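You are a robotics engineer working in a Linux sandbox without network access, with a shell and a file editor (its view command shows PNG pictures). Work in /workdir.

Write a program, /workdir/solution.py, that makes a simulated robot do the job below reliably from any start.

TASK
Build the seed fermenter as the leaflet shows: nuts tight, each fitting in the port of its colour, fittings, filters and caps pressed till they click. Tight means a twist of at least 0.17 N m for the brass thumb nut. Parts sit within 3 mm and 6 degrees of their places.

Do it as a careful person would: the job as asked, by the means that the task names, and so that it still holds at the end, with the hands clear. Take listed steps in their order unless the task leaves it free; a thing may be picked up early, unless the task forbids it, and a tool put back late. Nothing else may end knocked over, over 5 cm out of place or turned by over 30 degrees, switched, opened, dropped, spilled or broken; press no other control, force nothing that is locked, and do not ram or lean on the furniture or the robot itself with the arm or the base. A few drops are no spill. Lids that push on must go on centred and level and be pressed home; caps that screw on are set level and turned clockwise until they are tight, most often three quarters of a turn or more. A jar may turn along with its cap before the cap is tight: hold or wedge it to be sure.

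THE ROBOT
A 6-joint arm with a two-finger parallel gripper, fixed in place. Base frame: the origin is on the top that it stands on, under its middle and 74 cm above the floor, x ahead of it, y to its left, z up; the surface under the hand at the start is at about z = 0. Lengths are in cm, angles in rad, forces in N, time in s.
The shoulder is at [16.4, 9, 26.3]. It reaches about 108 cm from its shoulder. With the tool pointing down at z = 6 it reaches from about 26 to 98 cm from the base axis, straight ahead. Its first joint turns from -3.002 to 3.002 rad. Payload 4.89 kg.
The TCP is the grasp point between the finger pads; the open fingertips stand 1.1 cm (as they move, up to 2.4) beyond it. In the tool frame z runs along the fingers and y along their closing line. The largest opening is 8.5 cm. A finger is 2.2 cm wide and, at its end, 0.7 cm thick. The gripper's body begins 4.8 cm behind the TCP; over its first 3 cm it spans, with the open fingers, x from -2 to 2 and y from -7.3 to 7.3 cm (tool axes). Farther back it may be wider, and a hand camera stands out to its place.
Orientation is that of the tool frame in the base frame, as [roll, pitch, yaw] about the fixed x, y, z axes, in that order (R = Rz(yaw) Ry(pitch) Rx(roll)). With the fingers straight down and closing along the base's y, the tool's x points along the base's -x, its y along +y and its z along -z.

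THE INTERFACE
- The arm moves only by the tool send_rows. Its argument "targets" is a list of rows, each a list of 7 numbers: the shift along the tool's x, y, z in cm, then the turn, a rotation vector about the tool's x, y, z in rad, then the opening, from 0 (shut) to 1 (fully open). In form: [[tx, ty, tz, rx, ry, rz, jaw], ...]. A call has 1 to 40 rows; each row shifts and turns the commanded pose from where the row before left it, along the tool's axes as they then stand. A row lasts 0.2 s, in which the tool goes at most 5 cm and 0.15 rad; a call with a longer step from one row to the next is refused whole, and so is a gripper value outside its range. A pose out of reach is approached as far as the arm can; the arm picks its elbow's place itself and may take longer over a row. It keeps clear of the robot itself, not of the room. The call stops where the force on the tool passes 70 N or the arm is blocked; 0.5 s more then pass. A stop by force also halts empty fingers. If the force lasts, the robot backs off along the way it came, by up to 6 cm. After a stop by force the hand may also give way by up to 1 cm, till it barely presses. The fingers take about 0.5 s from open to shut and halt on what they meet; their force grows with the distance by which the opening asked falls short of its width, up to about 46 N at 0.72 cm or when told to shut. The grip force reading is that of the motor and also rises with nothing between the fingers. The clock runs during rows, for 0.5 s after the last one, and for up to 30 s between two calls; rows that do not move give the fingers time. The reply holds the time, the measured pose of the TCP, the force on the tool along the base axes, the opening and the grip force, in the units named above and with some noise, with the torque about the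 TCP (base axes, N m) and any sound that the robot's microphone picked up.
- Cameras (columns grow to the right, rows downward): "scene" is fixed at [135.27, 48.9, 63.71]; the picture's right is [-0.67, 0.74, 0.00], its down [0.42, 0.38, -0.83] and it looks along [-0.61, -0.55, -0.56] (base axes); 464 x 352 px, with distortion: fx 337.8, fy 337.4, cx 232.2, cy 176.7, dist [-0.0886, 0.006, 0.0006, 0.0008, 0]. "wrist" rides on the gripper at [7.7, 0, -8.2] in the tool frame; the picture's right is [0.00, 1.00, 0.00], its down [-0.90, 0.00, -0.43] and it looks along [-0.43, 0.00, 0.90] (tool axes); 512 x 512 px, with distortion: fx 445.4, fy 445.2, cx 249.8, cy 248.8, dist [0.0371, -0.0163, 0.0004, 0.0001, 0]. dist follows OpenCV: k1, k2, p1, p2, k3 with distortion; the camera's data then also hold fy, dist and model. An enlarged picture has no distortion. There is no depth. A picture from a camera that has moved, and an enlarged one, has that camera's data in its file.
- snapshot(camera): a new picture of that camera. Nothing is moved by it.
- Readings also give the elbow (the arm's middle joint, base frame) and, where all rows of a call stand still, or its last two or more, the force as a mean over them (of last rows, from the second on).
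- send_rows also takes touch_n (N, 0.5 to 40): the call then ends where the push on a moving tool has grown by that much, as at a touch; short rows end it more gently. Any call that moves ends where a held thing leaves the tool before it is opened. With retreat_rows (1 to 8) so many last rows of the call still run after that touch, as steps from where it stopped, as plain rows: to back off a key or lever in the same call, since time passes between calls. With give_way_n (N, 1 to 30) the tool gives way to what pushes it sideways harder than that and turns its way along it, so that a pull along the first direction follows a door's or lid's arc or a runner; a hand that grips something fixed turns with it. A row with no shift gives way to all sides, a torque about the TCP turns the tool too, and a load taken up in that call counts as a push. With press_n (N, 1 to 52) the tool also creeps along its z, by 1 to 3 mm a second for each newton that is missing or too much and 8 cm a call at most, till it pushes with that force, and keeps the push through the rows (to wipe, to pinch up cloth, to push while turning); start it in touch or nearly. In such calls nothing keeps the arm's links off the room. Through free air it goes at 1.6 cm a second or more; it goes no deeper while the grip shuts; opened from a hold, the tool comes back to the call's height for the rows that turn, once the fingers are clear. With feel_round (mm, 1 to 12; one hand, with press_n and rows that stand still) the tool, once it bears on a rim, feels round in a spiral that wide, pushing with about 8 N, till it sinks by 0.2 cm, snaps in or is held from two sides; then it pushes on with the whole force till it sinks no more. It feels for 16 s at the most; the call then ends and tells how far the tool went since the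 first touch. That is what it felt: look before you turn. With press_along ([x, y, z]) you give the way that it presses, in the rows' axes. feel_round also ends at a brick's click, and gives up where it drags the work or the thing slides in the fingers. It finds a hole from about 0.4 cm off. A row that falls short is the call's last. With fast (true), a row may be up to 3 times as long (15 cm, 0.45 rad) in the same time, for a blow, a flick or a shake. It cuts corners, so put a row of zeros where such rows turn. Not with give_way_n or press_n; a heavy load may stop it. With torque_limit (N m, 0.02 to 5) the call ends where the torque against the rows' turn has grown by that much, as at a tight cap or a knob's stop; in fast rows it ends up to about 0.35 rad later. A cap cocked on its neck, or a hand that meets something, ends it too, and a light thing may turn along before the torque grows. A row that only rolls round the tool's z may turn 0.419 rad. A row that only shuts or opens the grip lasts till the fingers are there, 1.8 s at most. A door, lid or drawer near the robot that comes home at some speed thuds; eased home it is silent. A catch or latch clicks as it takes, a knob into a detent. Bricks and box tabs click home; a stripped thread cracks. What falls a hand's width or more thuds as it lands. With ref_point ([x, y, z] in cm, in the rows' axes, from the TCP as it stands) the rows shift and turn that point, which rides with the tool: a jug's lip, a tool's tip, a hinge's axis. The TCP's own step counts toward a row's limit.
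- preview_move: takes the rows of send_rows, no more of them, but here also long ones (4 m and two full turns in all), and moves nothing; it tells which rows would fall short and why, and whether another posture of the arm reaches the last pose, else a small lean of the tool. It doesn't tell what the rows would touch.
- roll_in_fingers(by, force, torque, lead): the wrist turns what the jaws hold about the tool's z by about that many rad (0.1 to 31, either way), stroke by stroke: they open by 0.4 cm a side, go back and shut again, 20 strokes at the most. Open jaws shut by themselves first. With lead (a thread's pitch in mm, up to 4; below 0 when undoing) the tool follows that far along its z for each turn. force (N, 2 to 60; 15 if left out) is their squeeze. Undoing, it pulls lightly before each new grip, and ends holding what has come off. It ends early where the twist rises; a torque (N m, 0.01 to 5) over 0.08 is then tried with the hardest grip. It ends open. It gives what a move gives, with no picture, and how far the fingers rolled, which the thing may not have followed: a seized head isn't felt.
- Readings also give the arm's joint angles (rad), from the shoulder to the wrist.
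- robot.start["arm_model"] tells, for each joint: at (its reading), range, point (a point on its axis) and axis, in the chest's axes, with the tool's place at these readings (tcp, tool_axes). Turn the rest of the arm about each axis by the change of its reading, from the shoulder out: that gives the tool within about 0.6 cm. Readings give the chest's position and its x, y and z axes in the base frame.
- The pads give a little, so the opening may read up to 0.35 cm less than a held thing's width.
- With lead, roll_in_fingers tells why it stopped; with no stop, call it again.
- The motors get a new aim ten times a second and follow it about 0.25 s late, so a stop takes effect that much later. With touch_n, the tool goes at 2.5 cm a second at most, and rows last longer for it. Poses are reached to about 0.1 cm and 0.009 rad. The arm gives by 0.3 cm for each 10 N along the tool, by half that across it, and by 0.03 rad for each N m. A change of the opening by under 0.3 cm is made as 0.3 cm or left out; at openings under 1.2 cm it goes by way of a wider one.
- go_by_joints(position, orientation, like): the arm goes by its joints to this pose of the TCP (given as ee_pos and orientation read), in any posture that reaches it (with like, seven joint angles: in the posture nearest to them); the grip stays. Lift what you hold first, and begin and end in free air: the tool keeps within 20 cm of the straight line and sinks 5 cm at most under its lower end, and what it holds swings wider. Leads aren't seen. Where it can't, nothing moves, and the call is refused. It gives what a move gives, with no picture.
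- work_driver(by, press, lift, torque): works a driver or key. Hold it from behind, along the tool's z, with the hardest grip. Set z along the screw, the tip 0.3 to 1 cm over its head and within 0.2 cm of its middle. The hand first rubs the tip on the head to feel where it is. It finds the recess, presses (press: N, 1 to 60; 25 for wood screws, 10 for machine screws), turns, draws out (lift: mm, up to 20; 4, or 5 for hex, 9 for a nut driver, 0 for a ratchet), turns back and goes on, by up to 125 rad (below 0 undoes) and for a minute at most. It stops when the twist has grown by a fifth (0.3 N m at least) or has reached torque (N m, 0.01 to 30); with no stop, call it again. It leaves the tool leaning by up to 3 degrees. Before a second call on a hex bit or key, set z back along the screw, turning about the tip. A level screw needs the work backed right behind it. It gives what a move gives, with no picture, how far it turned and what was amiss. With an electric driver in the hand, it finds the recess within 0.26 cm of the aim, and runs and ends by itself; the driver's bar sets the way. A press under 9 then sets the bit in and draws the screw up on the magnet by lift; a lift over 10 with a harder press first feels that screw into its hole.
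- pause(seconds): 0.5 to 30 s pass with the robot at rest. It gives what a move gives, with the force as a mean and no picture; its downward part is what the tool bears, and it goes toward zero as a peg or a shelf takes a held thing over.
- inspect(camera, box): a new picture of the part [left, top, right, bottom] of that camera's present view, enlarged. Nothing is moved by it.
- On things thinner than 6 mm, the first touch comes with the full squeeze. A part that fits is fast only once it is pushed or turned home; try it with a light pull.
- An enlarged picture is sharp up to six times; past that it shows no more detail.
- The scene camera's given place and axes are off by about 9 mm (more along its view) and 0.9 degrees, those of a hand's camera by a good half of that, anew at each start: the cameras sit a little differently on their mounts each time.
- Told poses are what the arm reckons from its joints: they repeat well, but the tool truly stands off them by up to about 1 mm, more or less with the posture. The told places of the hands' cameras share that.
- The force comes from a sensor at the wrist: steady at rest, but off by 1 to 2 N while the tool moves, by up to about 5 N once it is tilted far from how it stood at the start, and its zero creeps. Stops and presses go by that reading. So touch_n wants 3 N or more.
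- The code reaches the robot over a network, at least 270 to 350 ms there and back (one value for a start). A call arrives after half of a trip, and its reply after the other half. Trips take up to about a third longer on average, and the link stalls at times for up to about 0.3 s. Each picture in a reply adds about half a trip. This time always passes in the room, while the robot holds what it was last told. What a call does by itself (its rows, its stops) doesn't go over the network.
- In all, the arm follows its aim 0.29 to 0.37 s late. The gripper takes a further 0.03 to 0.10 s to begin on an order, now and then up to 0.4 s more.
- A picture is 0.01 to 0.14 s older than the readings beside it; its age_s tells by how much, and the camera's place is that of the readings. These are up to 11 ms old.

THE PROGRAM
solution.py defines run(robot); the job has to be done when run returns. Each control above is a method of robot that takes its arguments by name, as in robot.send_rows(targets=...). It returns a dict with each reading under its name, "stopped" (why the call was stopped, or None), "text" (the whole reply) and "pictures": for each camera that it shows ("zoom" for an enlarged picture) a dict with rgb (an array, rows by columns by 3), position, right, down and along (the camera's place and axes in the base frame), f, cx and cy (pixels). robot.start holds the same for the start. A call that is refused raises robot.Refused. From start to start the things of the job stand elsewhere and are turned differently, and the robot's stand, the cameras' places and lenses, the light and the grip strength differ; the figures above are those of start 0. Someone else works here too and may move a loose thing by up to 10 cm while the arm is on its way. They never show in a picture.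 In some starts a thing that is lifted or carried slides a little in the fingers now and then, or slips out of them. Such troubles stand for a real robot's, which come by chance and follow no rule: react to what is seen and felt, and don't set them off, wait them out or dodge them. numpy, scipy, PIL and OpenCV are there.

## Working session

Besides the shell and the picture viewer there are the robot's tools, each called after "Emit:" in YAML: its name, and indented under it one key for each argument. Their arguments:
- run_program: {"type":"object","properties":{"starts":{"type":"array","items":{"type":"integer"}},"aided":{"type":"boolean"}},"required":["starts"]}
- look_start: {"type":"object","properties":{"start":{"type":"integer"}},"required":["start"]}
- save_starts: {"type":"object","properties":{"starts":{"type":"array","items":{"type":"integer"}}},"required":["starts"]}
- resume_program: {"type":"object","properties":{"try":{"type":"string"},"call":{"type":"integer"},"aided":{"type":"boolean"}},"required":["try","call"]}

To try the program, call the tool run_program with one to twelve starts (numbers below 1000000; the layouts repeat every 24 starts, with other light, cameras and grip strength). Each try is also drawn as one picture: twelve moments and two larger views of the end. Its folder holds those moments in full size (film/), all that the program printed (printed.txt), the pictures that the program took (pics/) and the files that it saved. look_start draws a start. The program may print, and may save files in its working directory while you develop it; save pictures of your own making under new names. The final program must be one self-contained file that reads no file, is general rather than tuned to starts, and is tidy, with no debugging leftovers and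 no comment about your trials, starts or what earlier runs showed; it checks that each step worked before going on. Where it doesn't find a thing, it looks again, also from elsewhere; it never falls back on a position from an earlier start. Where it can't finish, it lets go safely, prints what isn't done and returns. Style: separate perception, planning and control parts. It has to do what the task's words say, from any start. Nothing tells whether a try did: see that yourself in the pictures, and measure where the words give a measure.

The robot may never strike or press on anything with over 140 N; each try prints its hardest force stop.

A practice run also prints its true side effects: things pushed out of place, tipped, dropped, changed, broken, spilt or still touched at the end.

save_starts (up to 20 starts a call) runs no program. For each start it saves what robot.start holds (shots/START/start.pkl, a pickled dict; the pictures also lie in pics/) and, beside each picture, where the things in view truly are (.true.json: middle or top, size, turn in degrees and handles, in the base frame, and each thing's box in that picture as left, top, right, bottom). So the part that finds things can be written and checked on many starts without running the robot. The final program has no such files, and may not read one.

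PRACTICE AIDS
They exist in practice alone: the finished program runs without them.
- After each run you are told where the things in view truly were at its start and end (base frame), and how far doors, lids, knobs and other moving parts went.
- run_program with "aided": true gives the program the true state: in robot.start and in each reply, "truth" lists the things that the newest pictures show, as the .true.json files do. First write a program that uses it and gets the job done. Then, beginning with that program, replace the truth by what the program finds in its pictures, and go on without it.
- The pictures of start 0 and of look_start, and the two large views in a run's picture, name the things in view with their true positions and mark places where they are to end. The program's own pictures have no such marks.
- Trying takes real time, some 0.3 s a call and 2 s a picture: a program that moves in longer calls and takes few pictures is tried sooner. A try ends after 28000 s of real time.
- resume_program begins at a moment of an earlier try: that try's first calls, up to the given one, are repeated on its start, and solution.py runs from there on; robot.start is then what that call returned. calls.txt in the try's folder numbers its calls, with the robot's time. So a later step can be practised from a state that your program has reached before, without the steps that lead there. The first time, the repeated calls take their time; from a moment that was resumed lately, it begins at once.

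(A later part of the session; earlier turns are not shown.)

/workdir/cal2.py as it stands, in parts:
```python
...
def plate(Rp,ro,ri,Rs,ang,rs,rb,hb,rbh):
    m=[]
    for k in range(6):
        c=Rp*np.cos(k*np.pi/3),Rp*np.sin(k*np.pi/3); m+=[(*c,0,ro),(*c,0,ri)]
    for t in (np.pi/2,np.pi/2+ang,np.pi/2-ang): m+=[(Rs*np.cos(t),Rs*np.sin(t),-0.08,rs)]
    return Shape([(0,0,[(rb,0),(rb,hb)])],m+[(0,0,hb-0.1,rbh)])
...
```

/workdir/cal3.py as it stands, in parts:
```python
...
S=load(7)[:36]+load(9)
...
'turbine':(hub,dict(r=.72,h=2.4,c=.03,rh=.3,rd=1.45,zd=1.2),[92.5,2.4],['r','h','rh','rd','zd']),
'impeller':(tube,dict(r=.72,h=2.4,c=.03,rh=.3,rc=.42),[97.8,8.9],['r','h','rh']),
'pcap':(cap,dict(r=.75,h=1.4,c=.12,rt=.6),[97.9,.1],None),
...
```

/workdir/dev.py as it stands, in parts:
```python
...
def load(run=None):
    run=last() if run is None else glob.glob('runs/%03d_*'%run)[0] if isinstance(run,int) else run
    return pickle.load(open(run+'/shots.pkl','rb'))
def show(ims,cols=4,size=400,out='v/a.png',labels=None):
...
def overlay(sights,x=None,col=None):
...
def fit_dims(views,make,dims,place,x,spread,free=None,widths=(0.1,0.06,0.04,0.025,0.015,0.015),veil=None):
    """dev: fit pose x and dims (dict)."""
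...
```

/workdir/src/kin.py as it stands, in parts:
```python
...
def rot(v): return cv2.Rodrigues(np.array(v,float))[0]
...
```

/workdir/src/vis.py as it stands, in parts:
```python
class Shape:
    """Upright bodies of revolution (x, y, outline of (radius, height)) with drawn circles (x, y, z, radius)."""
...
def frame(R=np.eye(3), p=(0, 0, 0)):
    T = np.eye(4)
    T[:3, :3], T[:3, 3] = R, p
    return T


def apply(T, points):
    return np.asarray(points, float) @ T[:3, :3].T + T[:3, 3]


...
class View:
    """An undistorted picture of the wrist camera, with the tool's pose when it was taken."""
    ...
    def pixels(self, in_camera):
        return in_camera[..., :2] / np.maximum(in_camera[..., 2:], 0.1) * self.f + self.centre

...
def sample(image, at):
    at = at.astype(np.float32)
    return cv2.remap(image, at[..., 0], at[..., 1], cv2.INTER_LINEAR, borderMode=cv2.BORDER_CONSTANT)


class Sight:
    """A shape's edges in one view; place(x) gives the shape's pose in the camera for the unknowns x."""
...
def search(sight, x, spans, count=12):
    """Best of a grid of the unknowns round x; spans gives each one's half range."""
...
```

View /workdir/v/a.png

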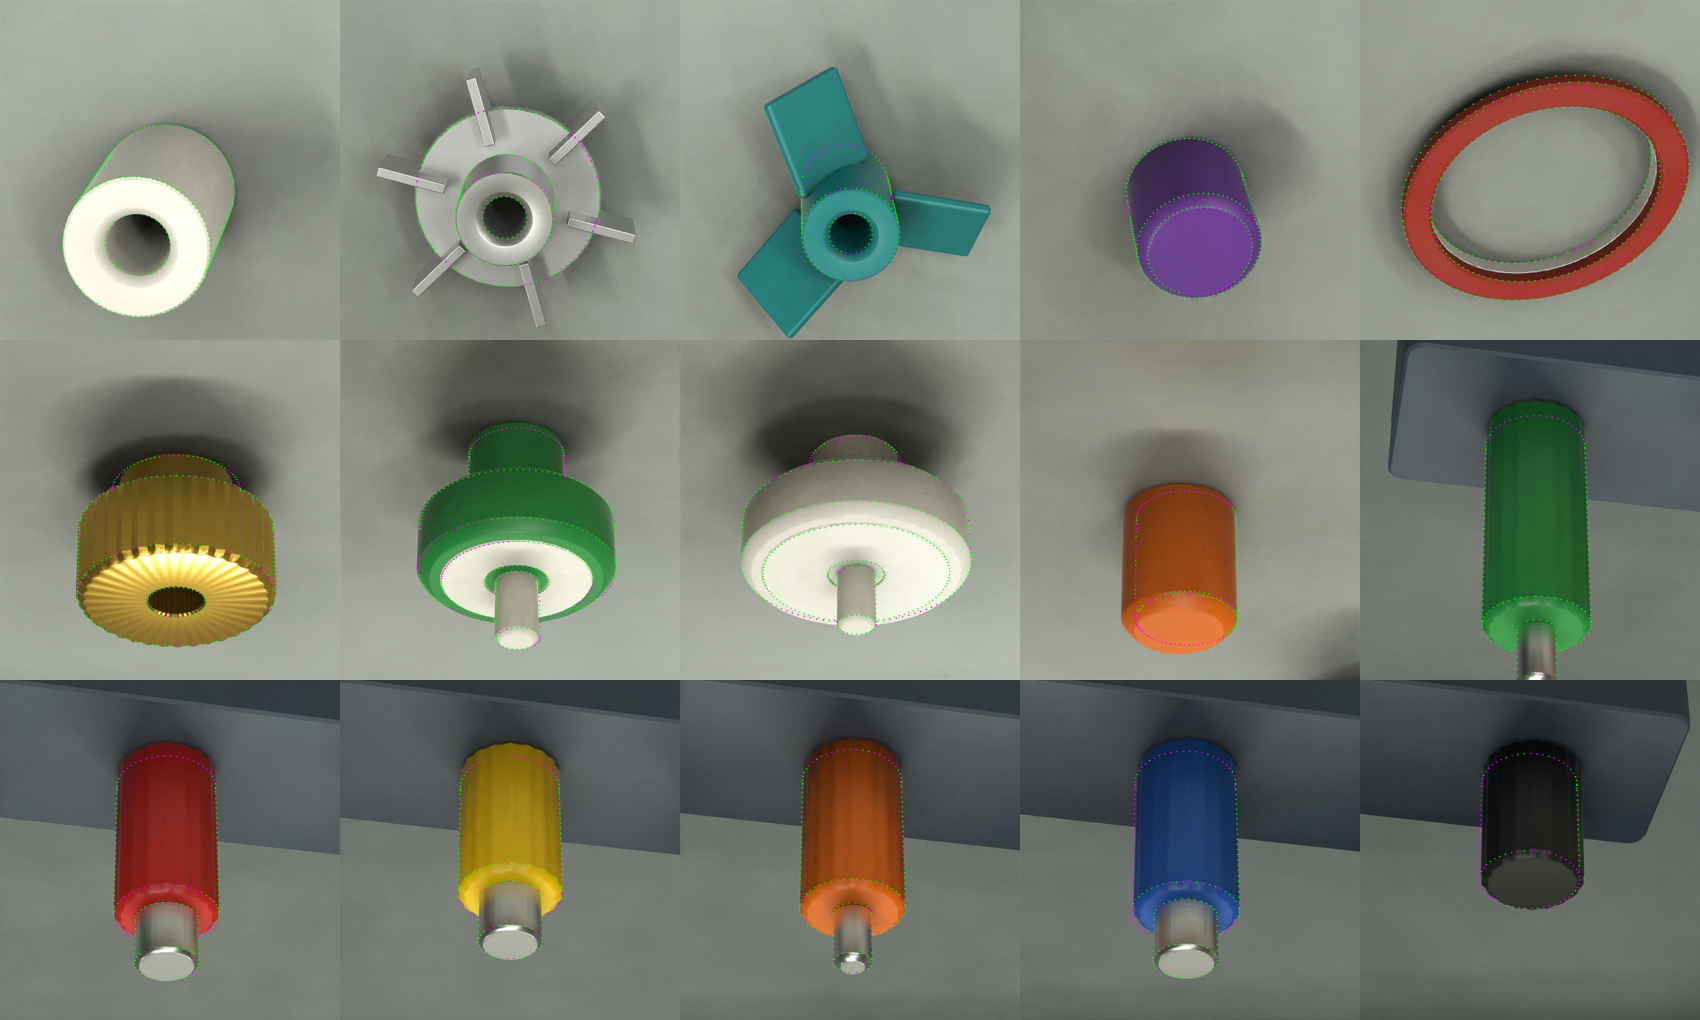

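```bash
cd /workdir; cat > cal4.py <<'E'
exec(open('cal3.py').read().split('J={')[0])
def cond(r,z0,pitch,t,rb,zb,rp,hp):
    o=[]
    for k in range(8): o+=[(rb,z0+k*pitch),(r,z0+k*pitch),(r,z0+k*pitch+t),(rb,z0+k*pitch+t)]
    return Shape([(0,0,[(rb,9.2)]+o+[(rb,zb),(rp,zb+.08),(rp,hp)])])
def vessel(rb,zb,Rs,rp,zp,rs,zs,rsp,zsp,rc,zc,rg,zg,rgi):
    b=[(0,0,[(rb,0.1),(rb,zb)]),(0,0,[(rc,zc-.3),(rc,zc),(rsp,zc),(rsp,zsp)])]
    for t in np.radians([90,205,335]): b.append((Rs*np.cos(t),Rs*np.sin(t),[(rp,zb+.2),(rp,zp),(rs,zp),(rs,zs)]))
    return Shape(b,[(0,0,zg,rg),(0,0,zg,rgi)])
J={'ocap':(cap,dict(r=.68,h=1.55,c=.12,rt=.55),[54.15,12.15],None),
'ring':(ring,dict(ro=5.35,z0=.65,z1=1.1,ri=4.3,rk=4.3,h=1.15),[110.9,-2.3],None),
'green':(fitting,dict(z0=9.25,r=.85,z1=13.1,rp=.3,hp=14.1),[35,-18.1],None),
'red':(fitting,dict(z0=9.25,r=.85,z1=12.1,rp=.5,hp=13.0),[39.37,-18.9],None),
'black':(bung,dict(z0=9.25,r=.85,z1=11.5),[60.96,-22.97],None),
'cond':(cond,dict(r=1.1,z0=9.7,pitch=.55,t=.15,rb=.8,zb=14.1,rp=.3,hp=15.1),[48.02,-20.52],None)}
ims=[]
for n,(mk,d,xy,free) in J.items():
    V=[View(s,8.5) for s in S if s['tag']==n]
    x,d,s,q=fit_dims(V,mk,d,place,[*xy,.08],[1,1,1e-4],free)
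    print(n,x,d,round(q,2)); ims.append(overlay([s[-1]]))
S9=load(9)
def side(s,xy,z0,z1,w=2.5):
    v=View(s,8.5); C=v.tool@M; e=C[:3,3]-[*xy,0]; u=np.array([-e[1],e[0],0])/np.hypot(e[0],e[1]); k=(z1-z0)/680
    a,z=np.meshgrid(np.arange(-w,w,k),np.arange(z1,z0,-k)); P=np.array([*xy,0.08])+a[...,None]*u+z[...,None]*[0,0,1]
    im=sample(v.rgb,v.pixels(apply(np.linalg.inv(C),P)))
    for zz in range(int(np.ceil(z0)),int(z1)+1):
        r=int((z1-zz)/k); im[min(r,len(im)-1),::6]=(255,0,0); cv2.putText(im,str(zz),(0,r),0,.4,(255,255,0))
    return im[:680]
L=[side(S9[51],(35.03,-18.1),0,15,1),side(S9[51],(39.37,-18.88),0,15,1),side(S9[52],(43.69,-19.72),0,15,1),side(S9[52],(48.02,-20.52),7,16,1.4),side(S9[52],(52.34,-21.33),0,15,1),side(S9[53],(56.67,-22.14),0,15,1),side(S9[53],(60.96,-22.97),0,15,1),side(S9[6],(72.1,-1.45),0,16,9)]
show(ims,6,290); A=cv2.imread('v/a.png'); B=np.hstack(L)[...,::-1]; W=max(A.shape[1],B.shape[1])
cv2.imwrite('v/a.png',np.vstack([np.pad(i,((0,0),(0,W-i.shape[1]),(0,0))) for i in (A,B)]))
E
python3 cal4.py
```

```text
ocap [54.04  12.035  0.08 ] {'r': 0.709, 'h': 1.641, 'c': 0.15, 'rt': 0.543} 0.71
ring [111.009  -2.342   0.08 ] {'ro': 5.367, 'z0': 0.68, 'z1': 1.083, 'ri': 4.31, 'rk': 4.309, 'h': 1.085} 0.61
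green [ 35.027 -18.099   0.08 ] {'z0': 9.184, 'r': 0.847, 'z1': 13.053, 'rp': 0.299, 'hp': 14.096} 0.87
red [ 39.371 -18.879   0.08 ] {'z0': 9.197, 'r': 0.845, 'z1': 12.068, 'rp': 0.5, 'hp': 13.005} 0.82
black [ 60.998 -22.971   0.08 ] {'z0': 9.185, 'r': 0.827, 'z1': 11.465} 0.68
cond [ 48.001 -20.527   0.08 ] {'r': 1.105, 'z0': 9.685, 'pitch': 0.543, 't': 0.142, 'rb': 0.795, 'zb': 14.067, 'rp': 0.298, 'hp': 15.102} 0.54
```

View /workdir/v/a.png

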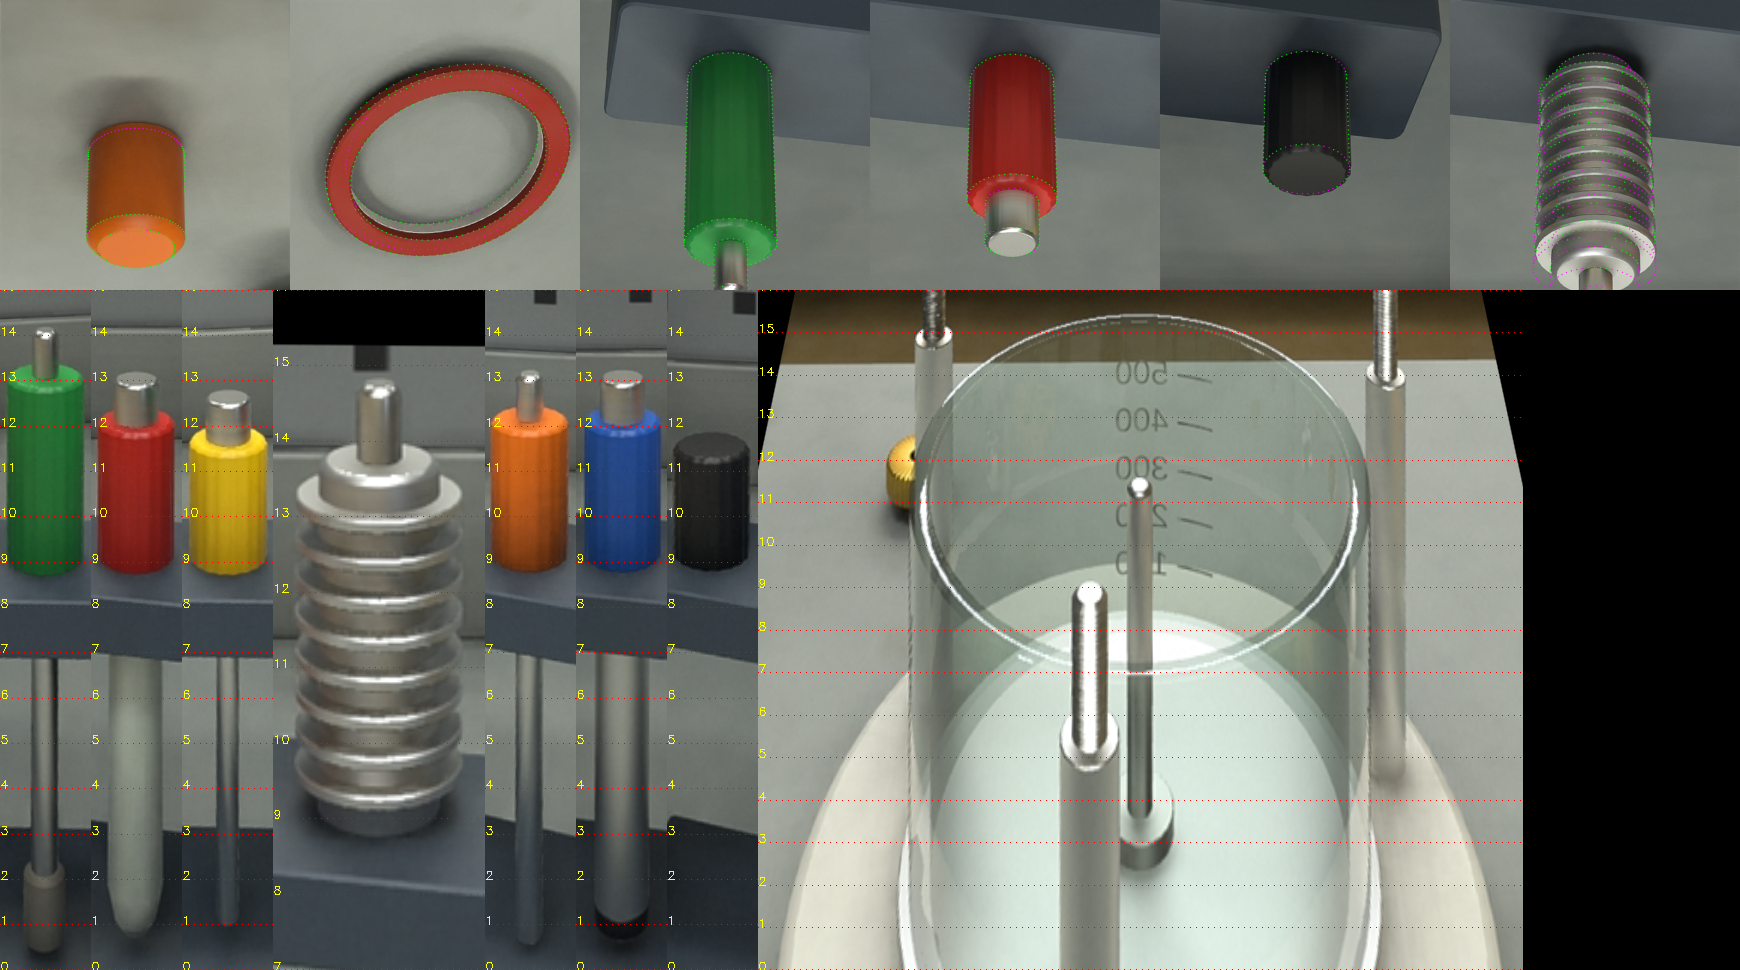

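```bash
cd /workdir; cat > cal5.py <<'E'
exec(open('cal4.py').read().split('J={')[0].replace("'J={'","'J='+'{'") if False else open('cal3.py').read().split('J={')[0])
def placey(v): return lambda x: np.linalg.inv(v.tool@M)@frame(rot([0,0,x[3]]),x[:3])
def cond(r,z0,pitch,t,rb,zb,rp,hp):
    o=[]
    for k in range(8): o+=[(rb,z0+k*pitch),(r,z0+k*pitch),(r,z0+k*pitch+t),(rb,z0+k*pitch+t)]
    return Shape([(0,0,[(rb,9.2)]+o+[(rb,zb),(rp,zb+.08),(rp,hp)])])
def vessel(rb,zb,Rs,rp,zp,rs,zs,rsp,zsp,rc,zc,rg,zg,rgi,zb2,rb2,rf,zf):
    b=[(0,0,[(rb,0.1),(rb,zb),(rb2,zb2)]),(0,0,[(rc,zc-.6),(rc,zc),(rsp,zc),(rsp,zsp),(rsp-.1,zsp+.1)])]
    for t in np.radians([90,205,335]): b.append((Rs*np.cos(t),Rs*np.sin(t),[(rp,zb2),(rp,zp),(rs,zp),(rs,zs),(rs-.1,zs+.1)]))
    return Shape(b,[(0,0,zg,rg),(0,0,zg,rgi),(0,0,zf,rf)])
def turbine(r0,r1,z0,z1,t,a0=0):
    L=[]
    for k in range(6):
        R=rot([0,0,k*np.pi/3])
        for s in (-t,t): L+=[(R@[r0,s,z1],R@[r1,s,z1]),(R@[r1,s,z0],R@[r1,s,z1])]
    return Shape([(0,0,[(.75,1.26),(.75,2.37)]),(0,0,[(1.48,1.2),(1.48,1.26)])],[(0,0,2.3,.33)],L)
def impeller(r1,yt,zt,yb,zb):
    L=[]
    for k in range(3):
        R=rot([0,0,k*2*np.pi/3])
        L+=[(R@[.8,yt,zt],R@[r1,yt,zt]),(R@[.8,yb,zb],R@[r1,yb,zb]),(R@[r1,yb,zb],R@[r1,yt,zt])]
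    return Shape([(0,0,[(.75,.05),(.75,2.37)])],[(0,0,2.3,.33)],L)
ims=[]
V=[View(s,8.5) for s in S[36:] if s['tag'] in('vessel','spindle')]
x,d,s,q=fit_dims(V,vessel,dict(rb=8,zb=2.2,Rs=6.6,rp=.5,zp=12.1,rs=.3,zs=14.9,rsp=.3,zsp=11.3,rc=.75,zc=3.5,rg=5,zg=11.7,rgi=4.7,zb2=2.5,rb2=7.7,rf=4.6,zf=2.9),placey,[72.1,-1.47,.08,np.radians(172)],[1,1,1e-4,.1],widths=(.2,.15,.1,.06,.04,.025,.02))
print(x,d,q); ims+=[overlay([s[i]]) for i in (0,6,12)]
V=[View(s,8.5) for s in S if s['tag']=='cond']
x,d,s,q=fit_dims(V,cond,dict(r=1.1,z0=9.68,pitch=.51,t=.14,rb=.8,zb=13.7,rp=.3,hp=14.7),place,[48,-20.53,.08],[1,1,1e-4]); print(x,d,q); ims.append(overlay([s[1]]))
V=[View(s,8.5) for s in S if s['tag']=='turbine']
d=dict(r0=.95,r1=2.1,z0=.7,z1=1.7,t=.06); x=search(Sight(V[3],turbine(**d),placey(V[3])),[92.575,2.235,.08,np.radians(173)],[0,0,0,.5])
x,d,s,q=fit_dims(V,turbine,d,placey,x,[1,1,1e-4,.1]); print(x,np.degrees(x[3]),d,q); ims.append(overlay([s[0]]))
V=[View(s,8.5) for s in S if s['tag']=='impeller']
best=[]
for sg in (1,-1):
    d=dict(r1=2.2,yt=.55*sg,zt=1.7,yb=-.55*sg,zb=.6); x=search(Sight(V[3],impeller(**d),placey(V[3])),[98.108,8.613,.08,np.radians(157)],[0,0,0,1.05])
    x,d,s,q=fit_dims(V,impeller,d,placey,x,[1,1,1e-4,.1],widths=(.2,.15,.1,.06,.04,.025,.02)); print(x,np.degrees(x[3]),d,q); best.append((q,overlay([s[1]])))
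ims.append(max(best,key=lambda b:b[0])[1])
show(ims,3,560)
E
python3 cal5.py
```

```text
[72.08  -1.49   0.08   3.005] {'rb': 8.01, 'zb': 2.418, 'Rs': 6.619, 'rp': 0.494, 'zp': 12.132, 'rs': 0.297, 'zs': 14.907, 'rsp': 0.297, 'zsp': 11.38, 'rc': 0.772, 'zc': 3.899, 'rg': 4.913, 'zg': 12.047, 'rgi': 4.802, 'zb2': 2.741, 'rb2': 7.727, 'rf': 4.817, 'zf': 3.36} 0.4605075716972351
[ 48.01  -20.546   0.08 ] {'r': 1.09, 'z0': 9.644, 'pitch': 0.502, 't': 0.165, 'rb': 0.81, 'zb': 13.658, 'rp': 0.289, 'hp': 14.657} 0.7806432843208313
[92.573  2.235  0.08   3.025] 173.34312692202099 {'r0': 0.95, 'r1': 2.103, 'z0': 0.7, 'z1': 1.632, 't': 0.077} 0.778540313243866
[98.117  8.607  0.08   2.727] 156.25388064245507 {'r1': 2.207, 'yt': 0.621, 'zt': 1.644, 'yb': -0.612, 'zb': 0.773} 0.7634442448616028
[98.117  8.609  0.08   2.504] 143.46249826823745 {'r1': 2.219, 'yt': -0.572, 'zt': 1.683, 'yb': 0.534, 'zb': 0.617} 0.44384342432022095
```

View /workdir/v/a.png

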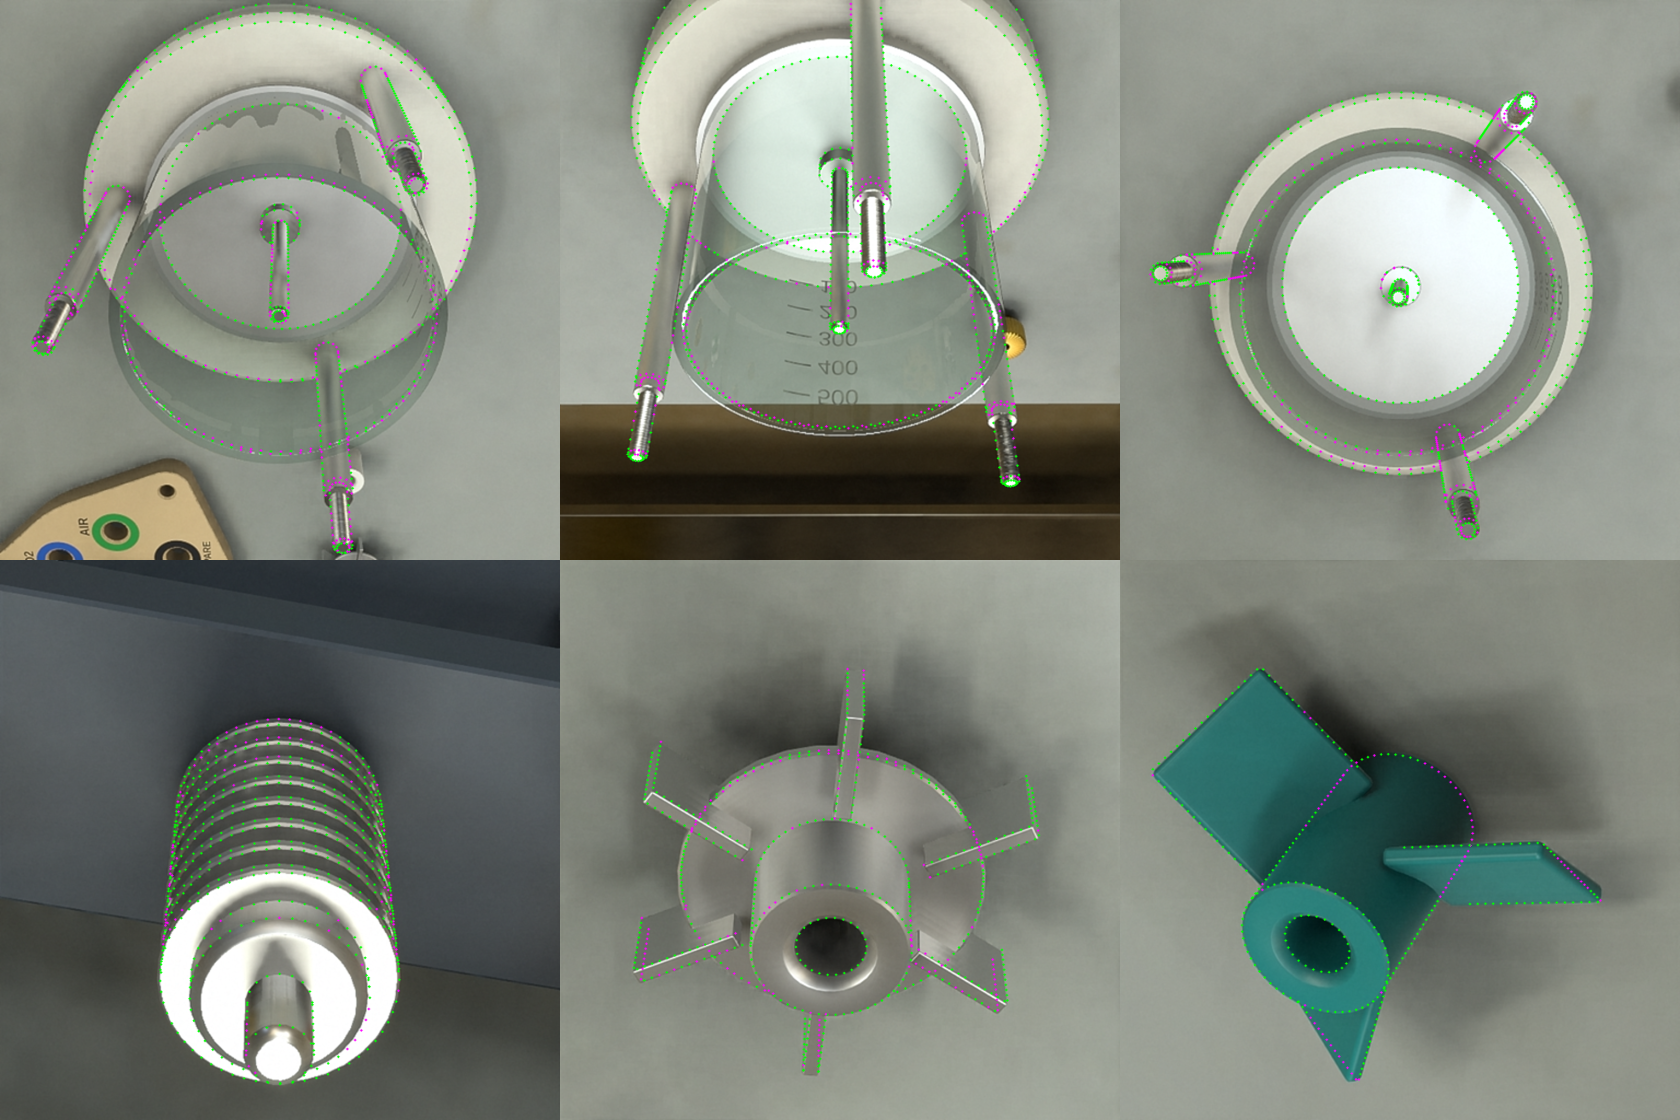

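```bash
cd /workdir
cat > cal6.py <<'E'
exec(open('cal5.py').read().split('ims=[]')[0])
V=[View(s,8.5) for s in S[36:] if s['tag'] in('vessel','spindle')]
x,d,s,q=fit_dims(V,vessel,dict(rb=8,zb=2.42,Rs=6.6,rp=.5,zp=12.55,rs=.3,zs=14.9,rsp=.3,zsp=11.38,rc=.77,zc=3.9,rg=5.15,zg=12,rgi=4.8,zb2=2.74,rb2=7.73,rf=4.8,zf=3.36),placey,[72.08,-1.49,.08,3.005],[1,1,1e-4,.1],widths=(.06,.05,.04,.025,.02))
print(x,d,q)
V=[View(s,8.5) for s in S if s['tag']=='turbine']
x,d,s,q=fit_dims(V,turbine,dict(r0=.95,r1=2.1,z0=.65,z1=1.75,t=.07),placey,[92.573,2.235,.08,3.025],[1,1,1e-4,.1],widths=(.04,.03,.02,.015)); print(x,d,q)
for t in ('sleeve','impeller','pcap','ring','nut','gfilter','ocap','green','red','yellow','orange','blue','black','plate'):
    s=[s for s in S if s['tag']==t][-1]; im=s['rgb']; tab=np.median(S[1]['rgb'].reshape(-1,3),0)
    h=cv2.cvtColor((im/tab).astype(np.float32),cv2.COLOR_RGB2HSV)[200:312,200:312].reshape(-1,3)
    if t in('ring',): h=cv2.cvtColor((im/tab).astype(np.float32),cv2.COLOR_RGB2HSV).reshape(-1,3)
    m=h[:,1]>(.2 if t not in('sleeve','black') else -1)
    print(t,np.percentile((h[m]+[30,0,0])%[360,9,9]-[30,0,0],[10,50,90],axis=0).T.round(2).tolist())
print(tab)
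E
python3 cal6.py
```

```text
[72.08  -1.49   0.08   3.005] {'rb': 8.008, 'zb': 2.431, 'Rs': 6.62, 'rp': 0.491, 'zp': 12.684, 'rs': 0.297, 'zs': 14.907, 'rsp': 0.297, 'zsp': 11.383, 'rc': 0.779, 'zc': 3.944, 'rg': 5.074, 'zg': 12.116, 'rgi': 4.822, 'zb2': 2.763, 'rb2': 7.725, 'rf': 4.814, 'zf': 3.372} 0.49521708488464355
[92.572  2.235  0.08   3.025] {'r0': 0.95, 'r1': 2.103, 'z0': 0.65, 'z1': 1.633, 't': 0.077} 0.7668172121047974
sleeve [[9.86, 22.01, 295.89], [0.02, 0.04, 0.05], [0.92, 1.01, 1.6]]
impeller [[183.47, 184.33, 185.29], [0.41, 0.64, 0.75], [0.56, 0.73, 0.94]]
pcap [[266.65, 268.11, 269.25], [0.49, 0.53, 0.57], [0.49, 0.57, 0.8]]
ring [[3.47, 4.12, 5.17], [0.63, 0.68, 0.72], [0.53, 1.03, 1.04]]
nut [[40.36, 41.36, 42.14], [0.68, 0.7, 0.72], [0.57, 0.69, 0.79]]
gfilter [[130.3, 131.88, 133.5], [0.45, 0.62, 0.64], [0.54, 0.61, 0.92]]
ocap [[20.31, 21.26, 21.85], [0.78, 0.83, 0.85], [0.75, 0.82, 0.89]]
green [[131.47, 133.11, 134.86], [0.59, 0.61, 0.64], [0.5, 0.57, 0.61]]
red [[1.75, 2.42, 3.33], [0.74, 0.76, 0.8], [0.77, 0.85, 0.9]]
yellow [[44.52, 45.38, 46.58], [0.79, 0.86, 0.91], [0.95, 1.06, 1.25]]
orange [[21.05, 21.76, 22.49], [0.81, 0.84, 0.86], [0.76, 0.98, 1.05]]
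blue [[220.38, 221.32, 222.21], [0.69, 0.71, 0.75], [0.63, 0.71, 0.76]]
black [[-9.13, 235.85, 320.51], [0.02, 0.04, 0.1], [0.15, 0.21, 0.38]]
plate [[31.52, 33.21, 35.46], [0.32, 0.36, 0.53], [0.76, 1.09, 1.27]]
[159. 163. 150.]
```

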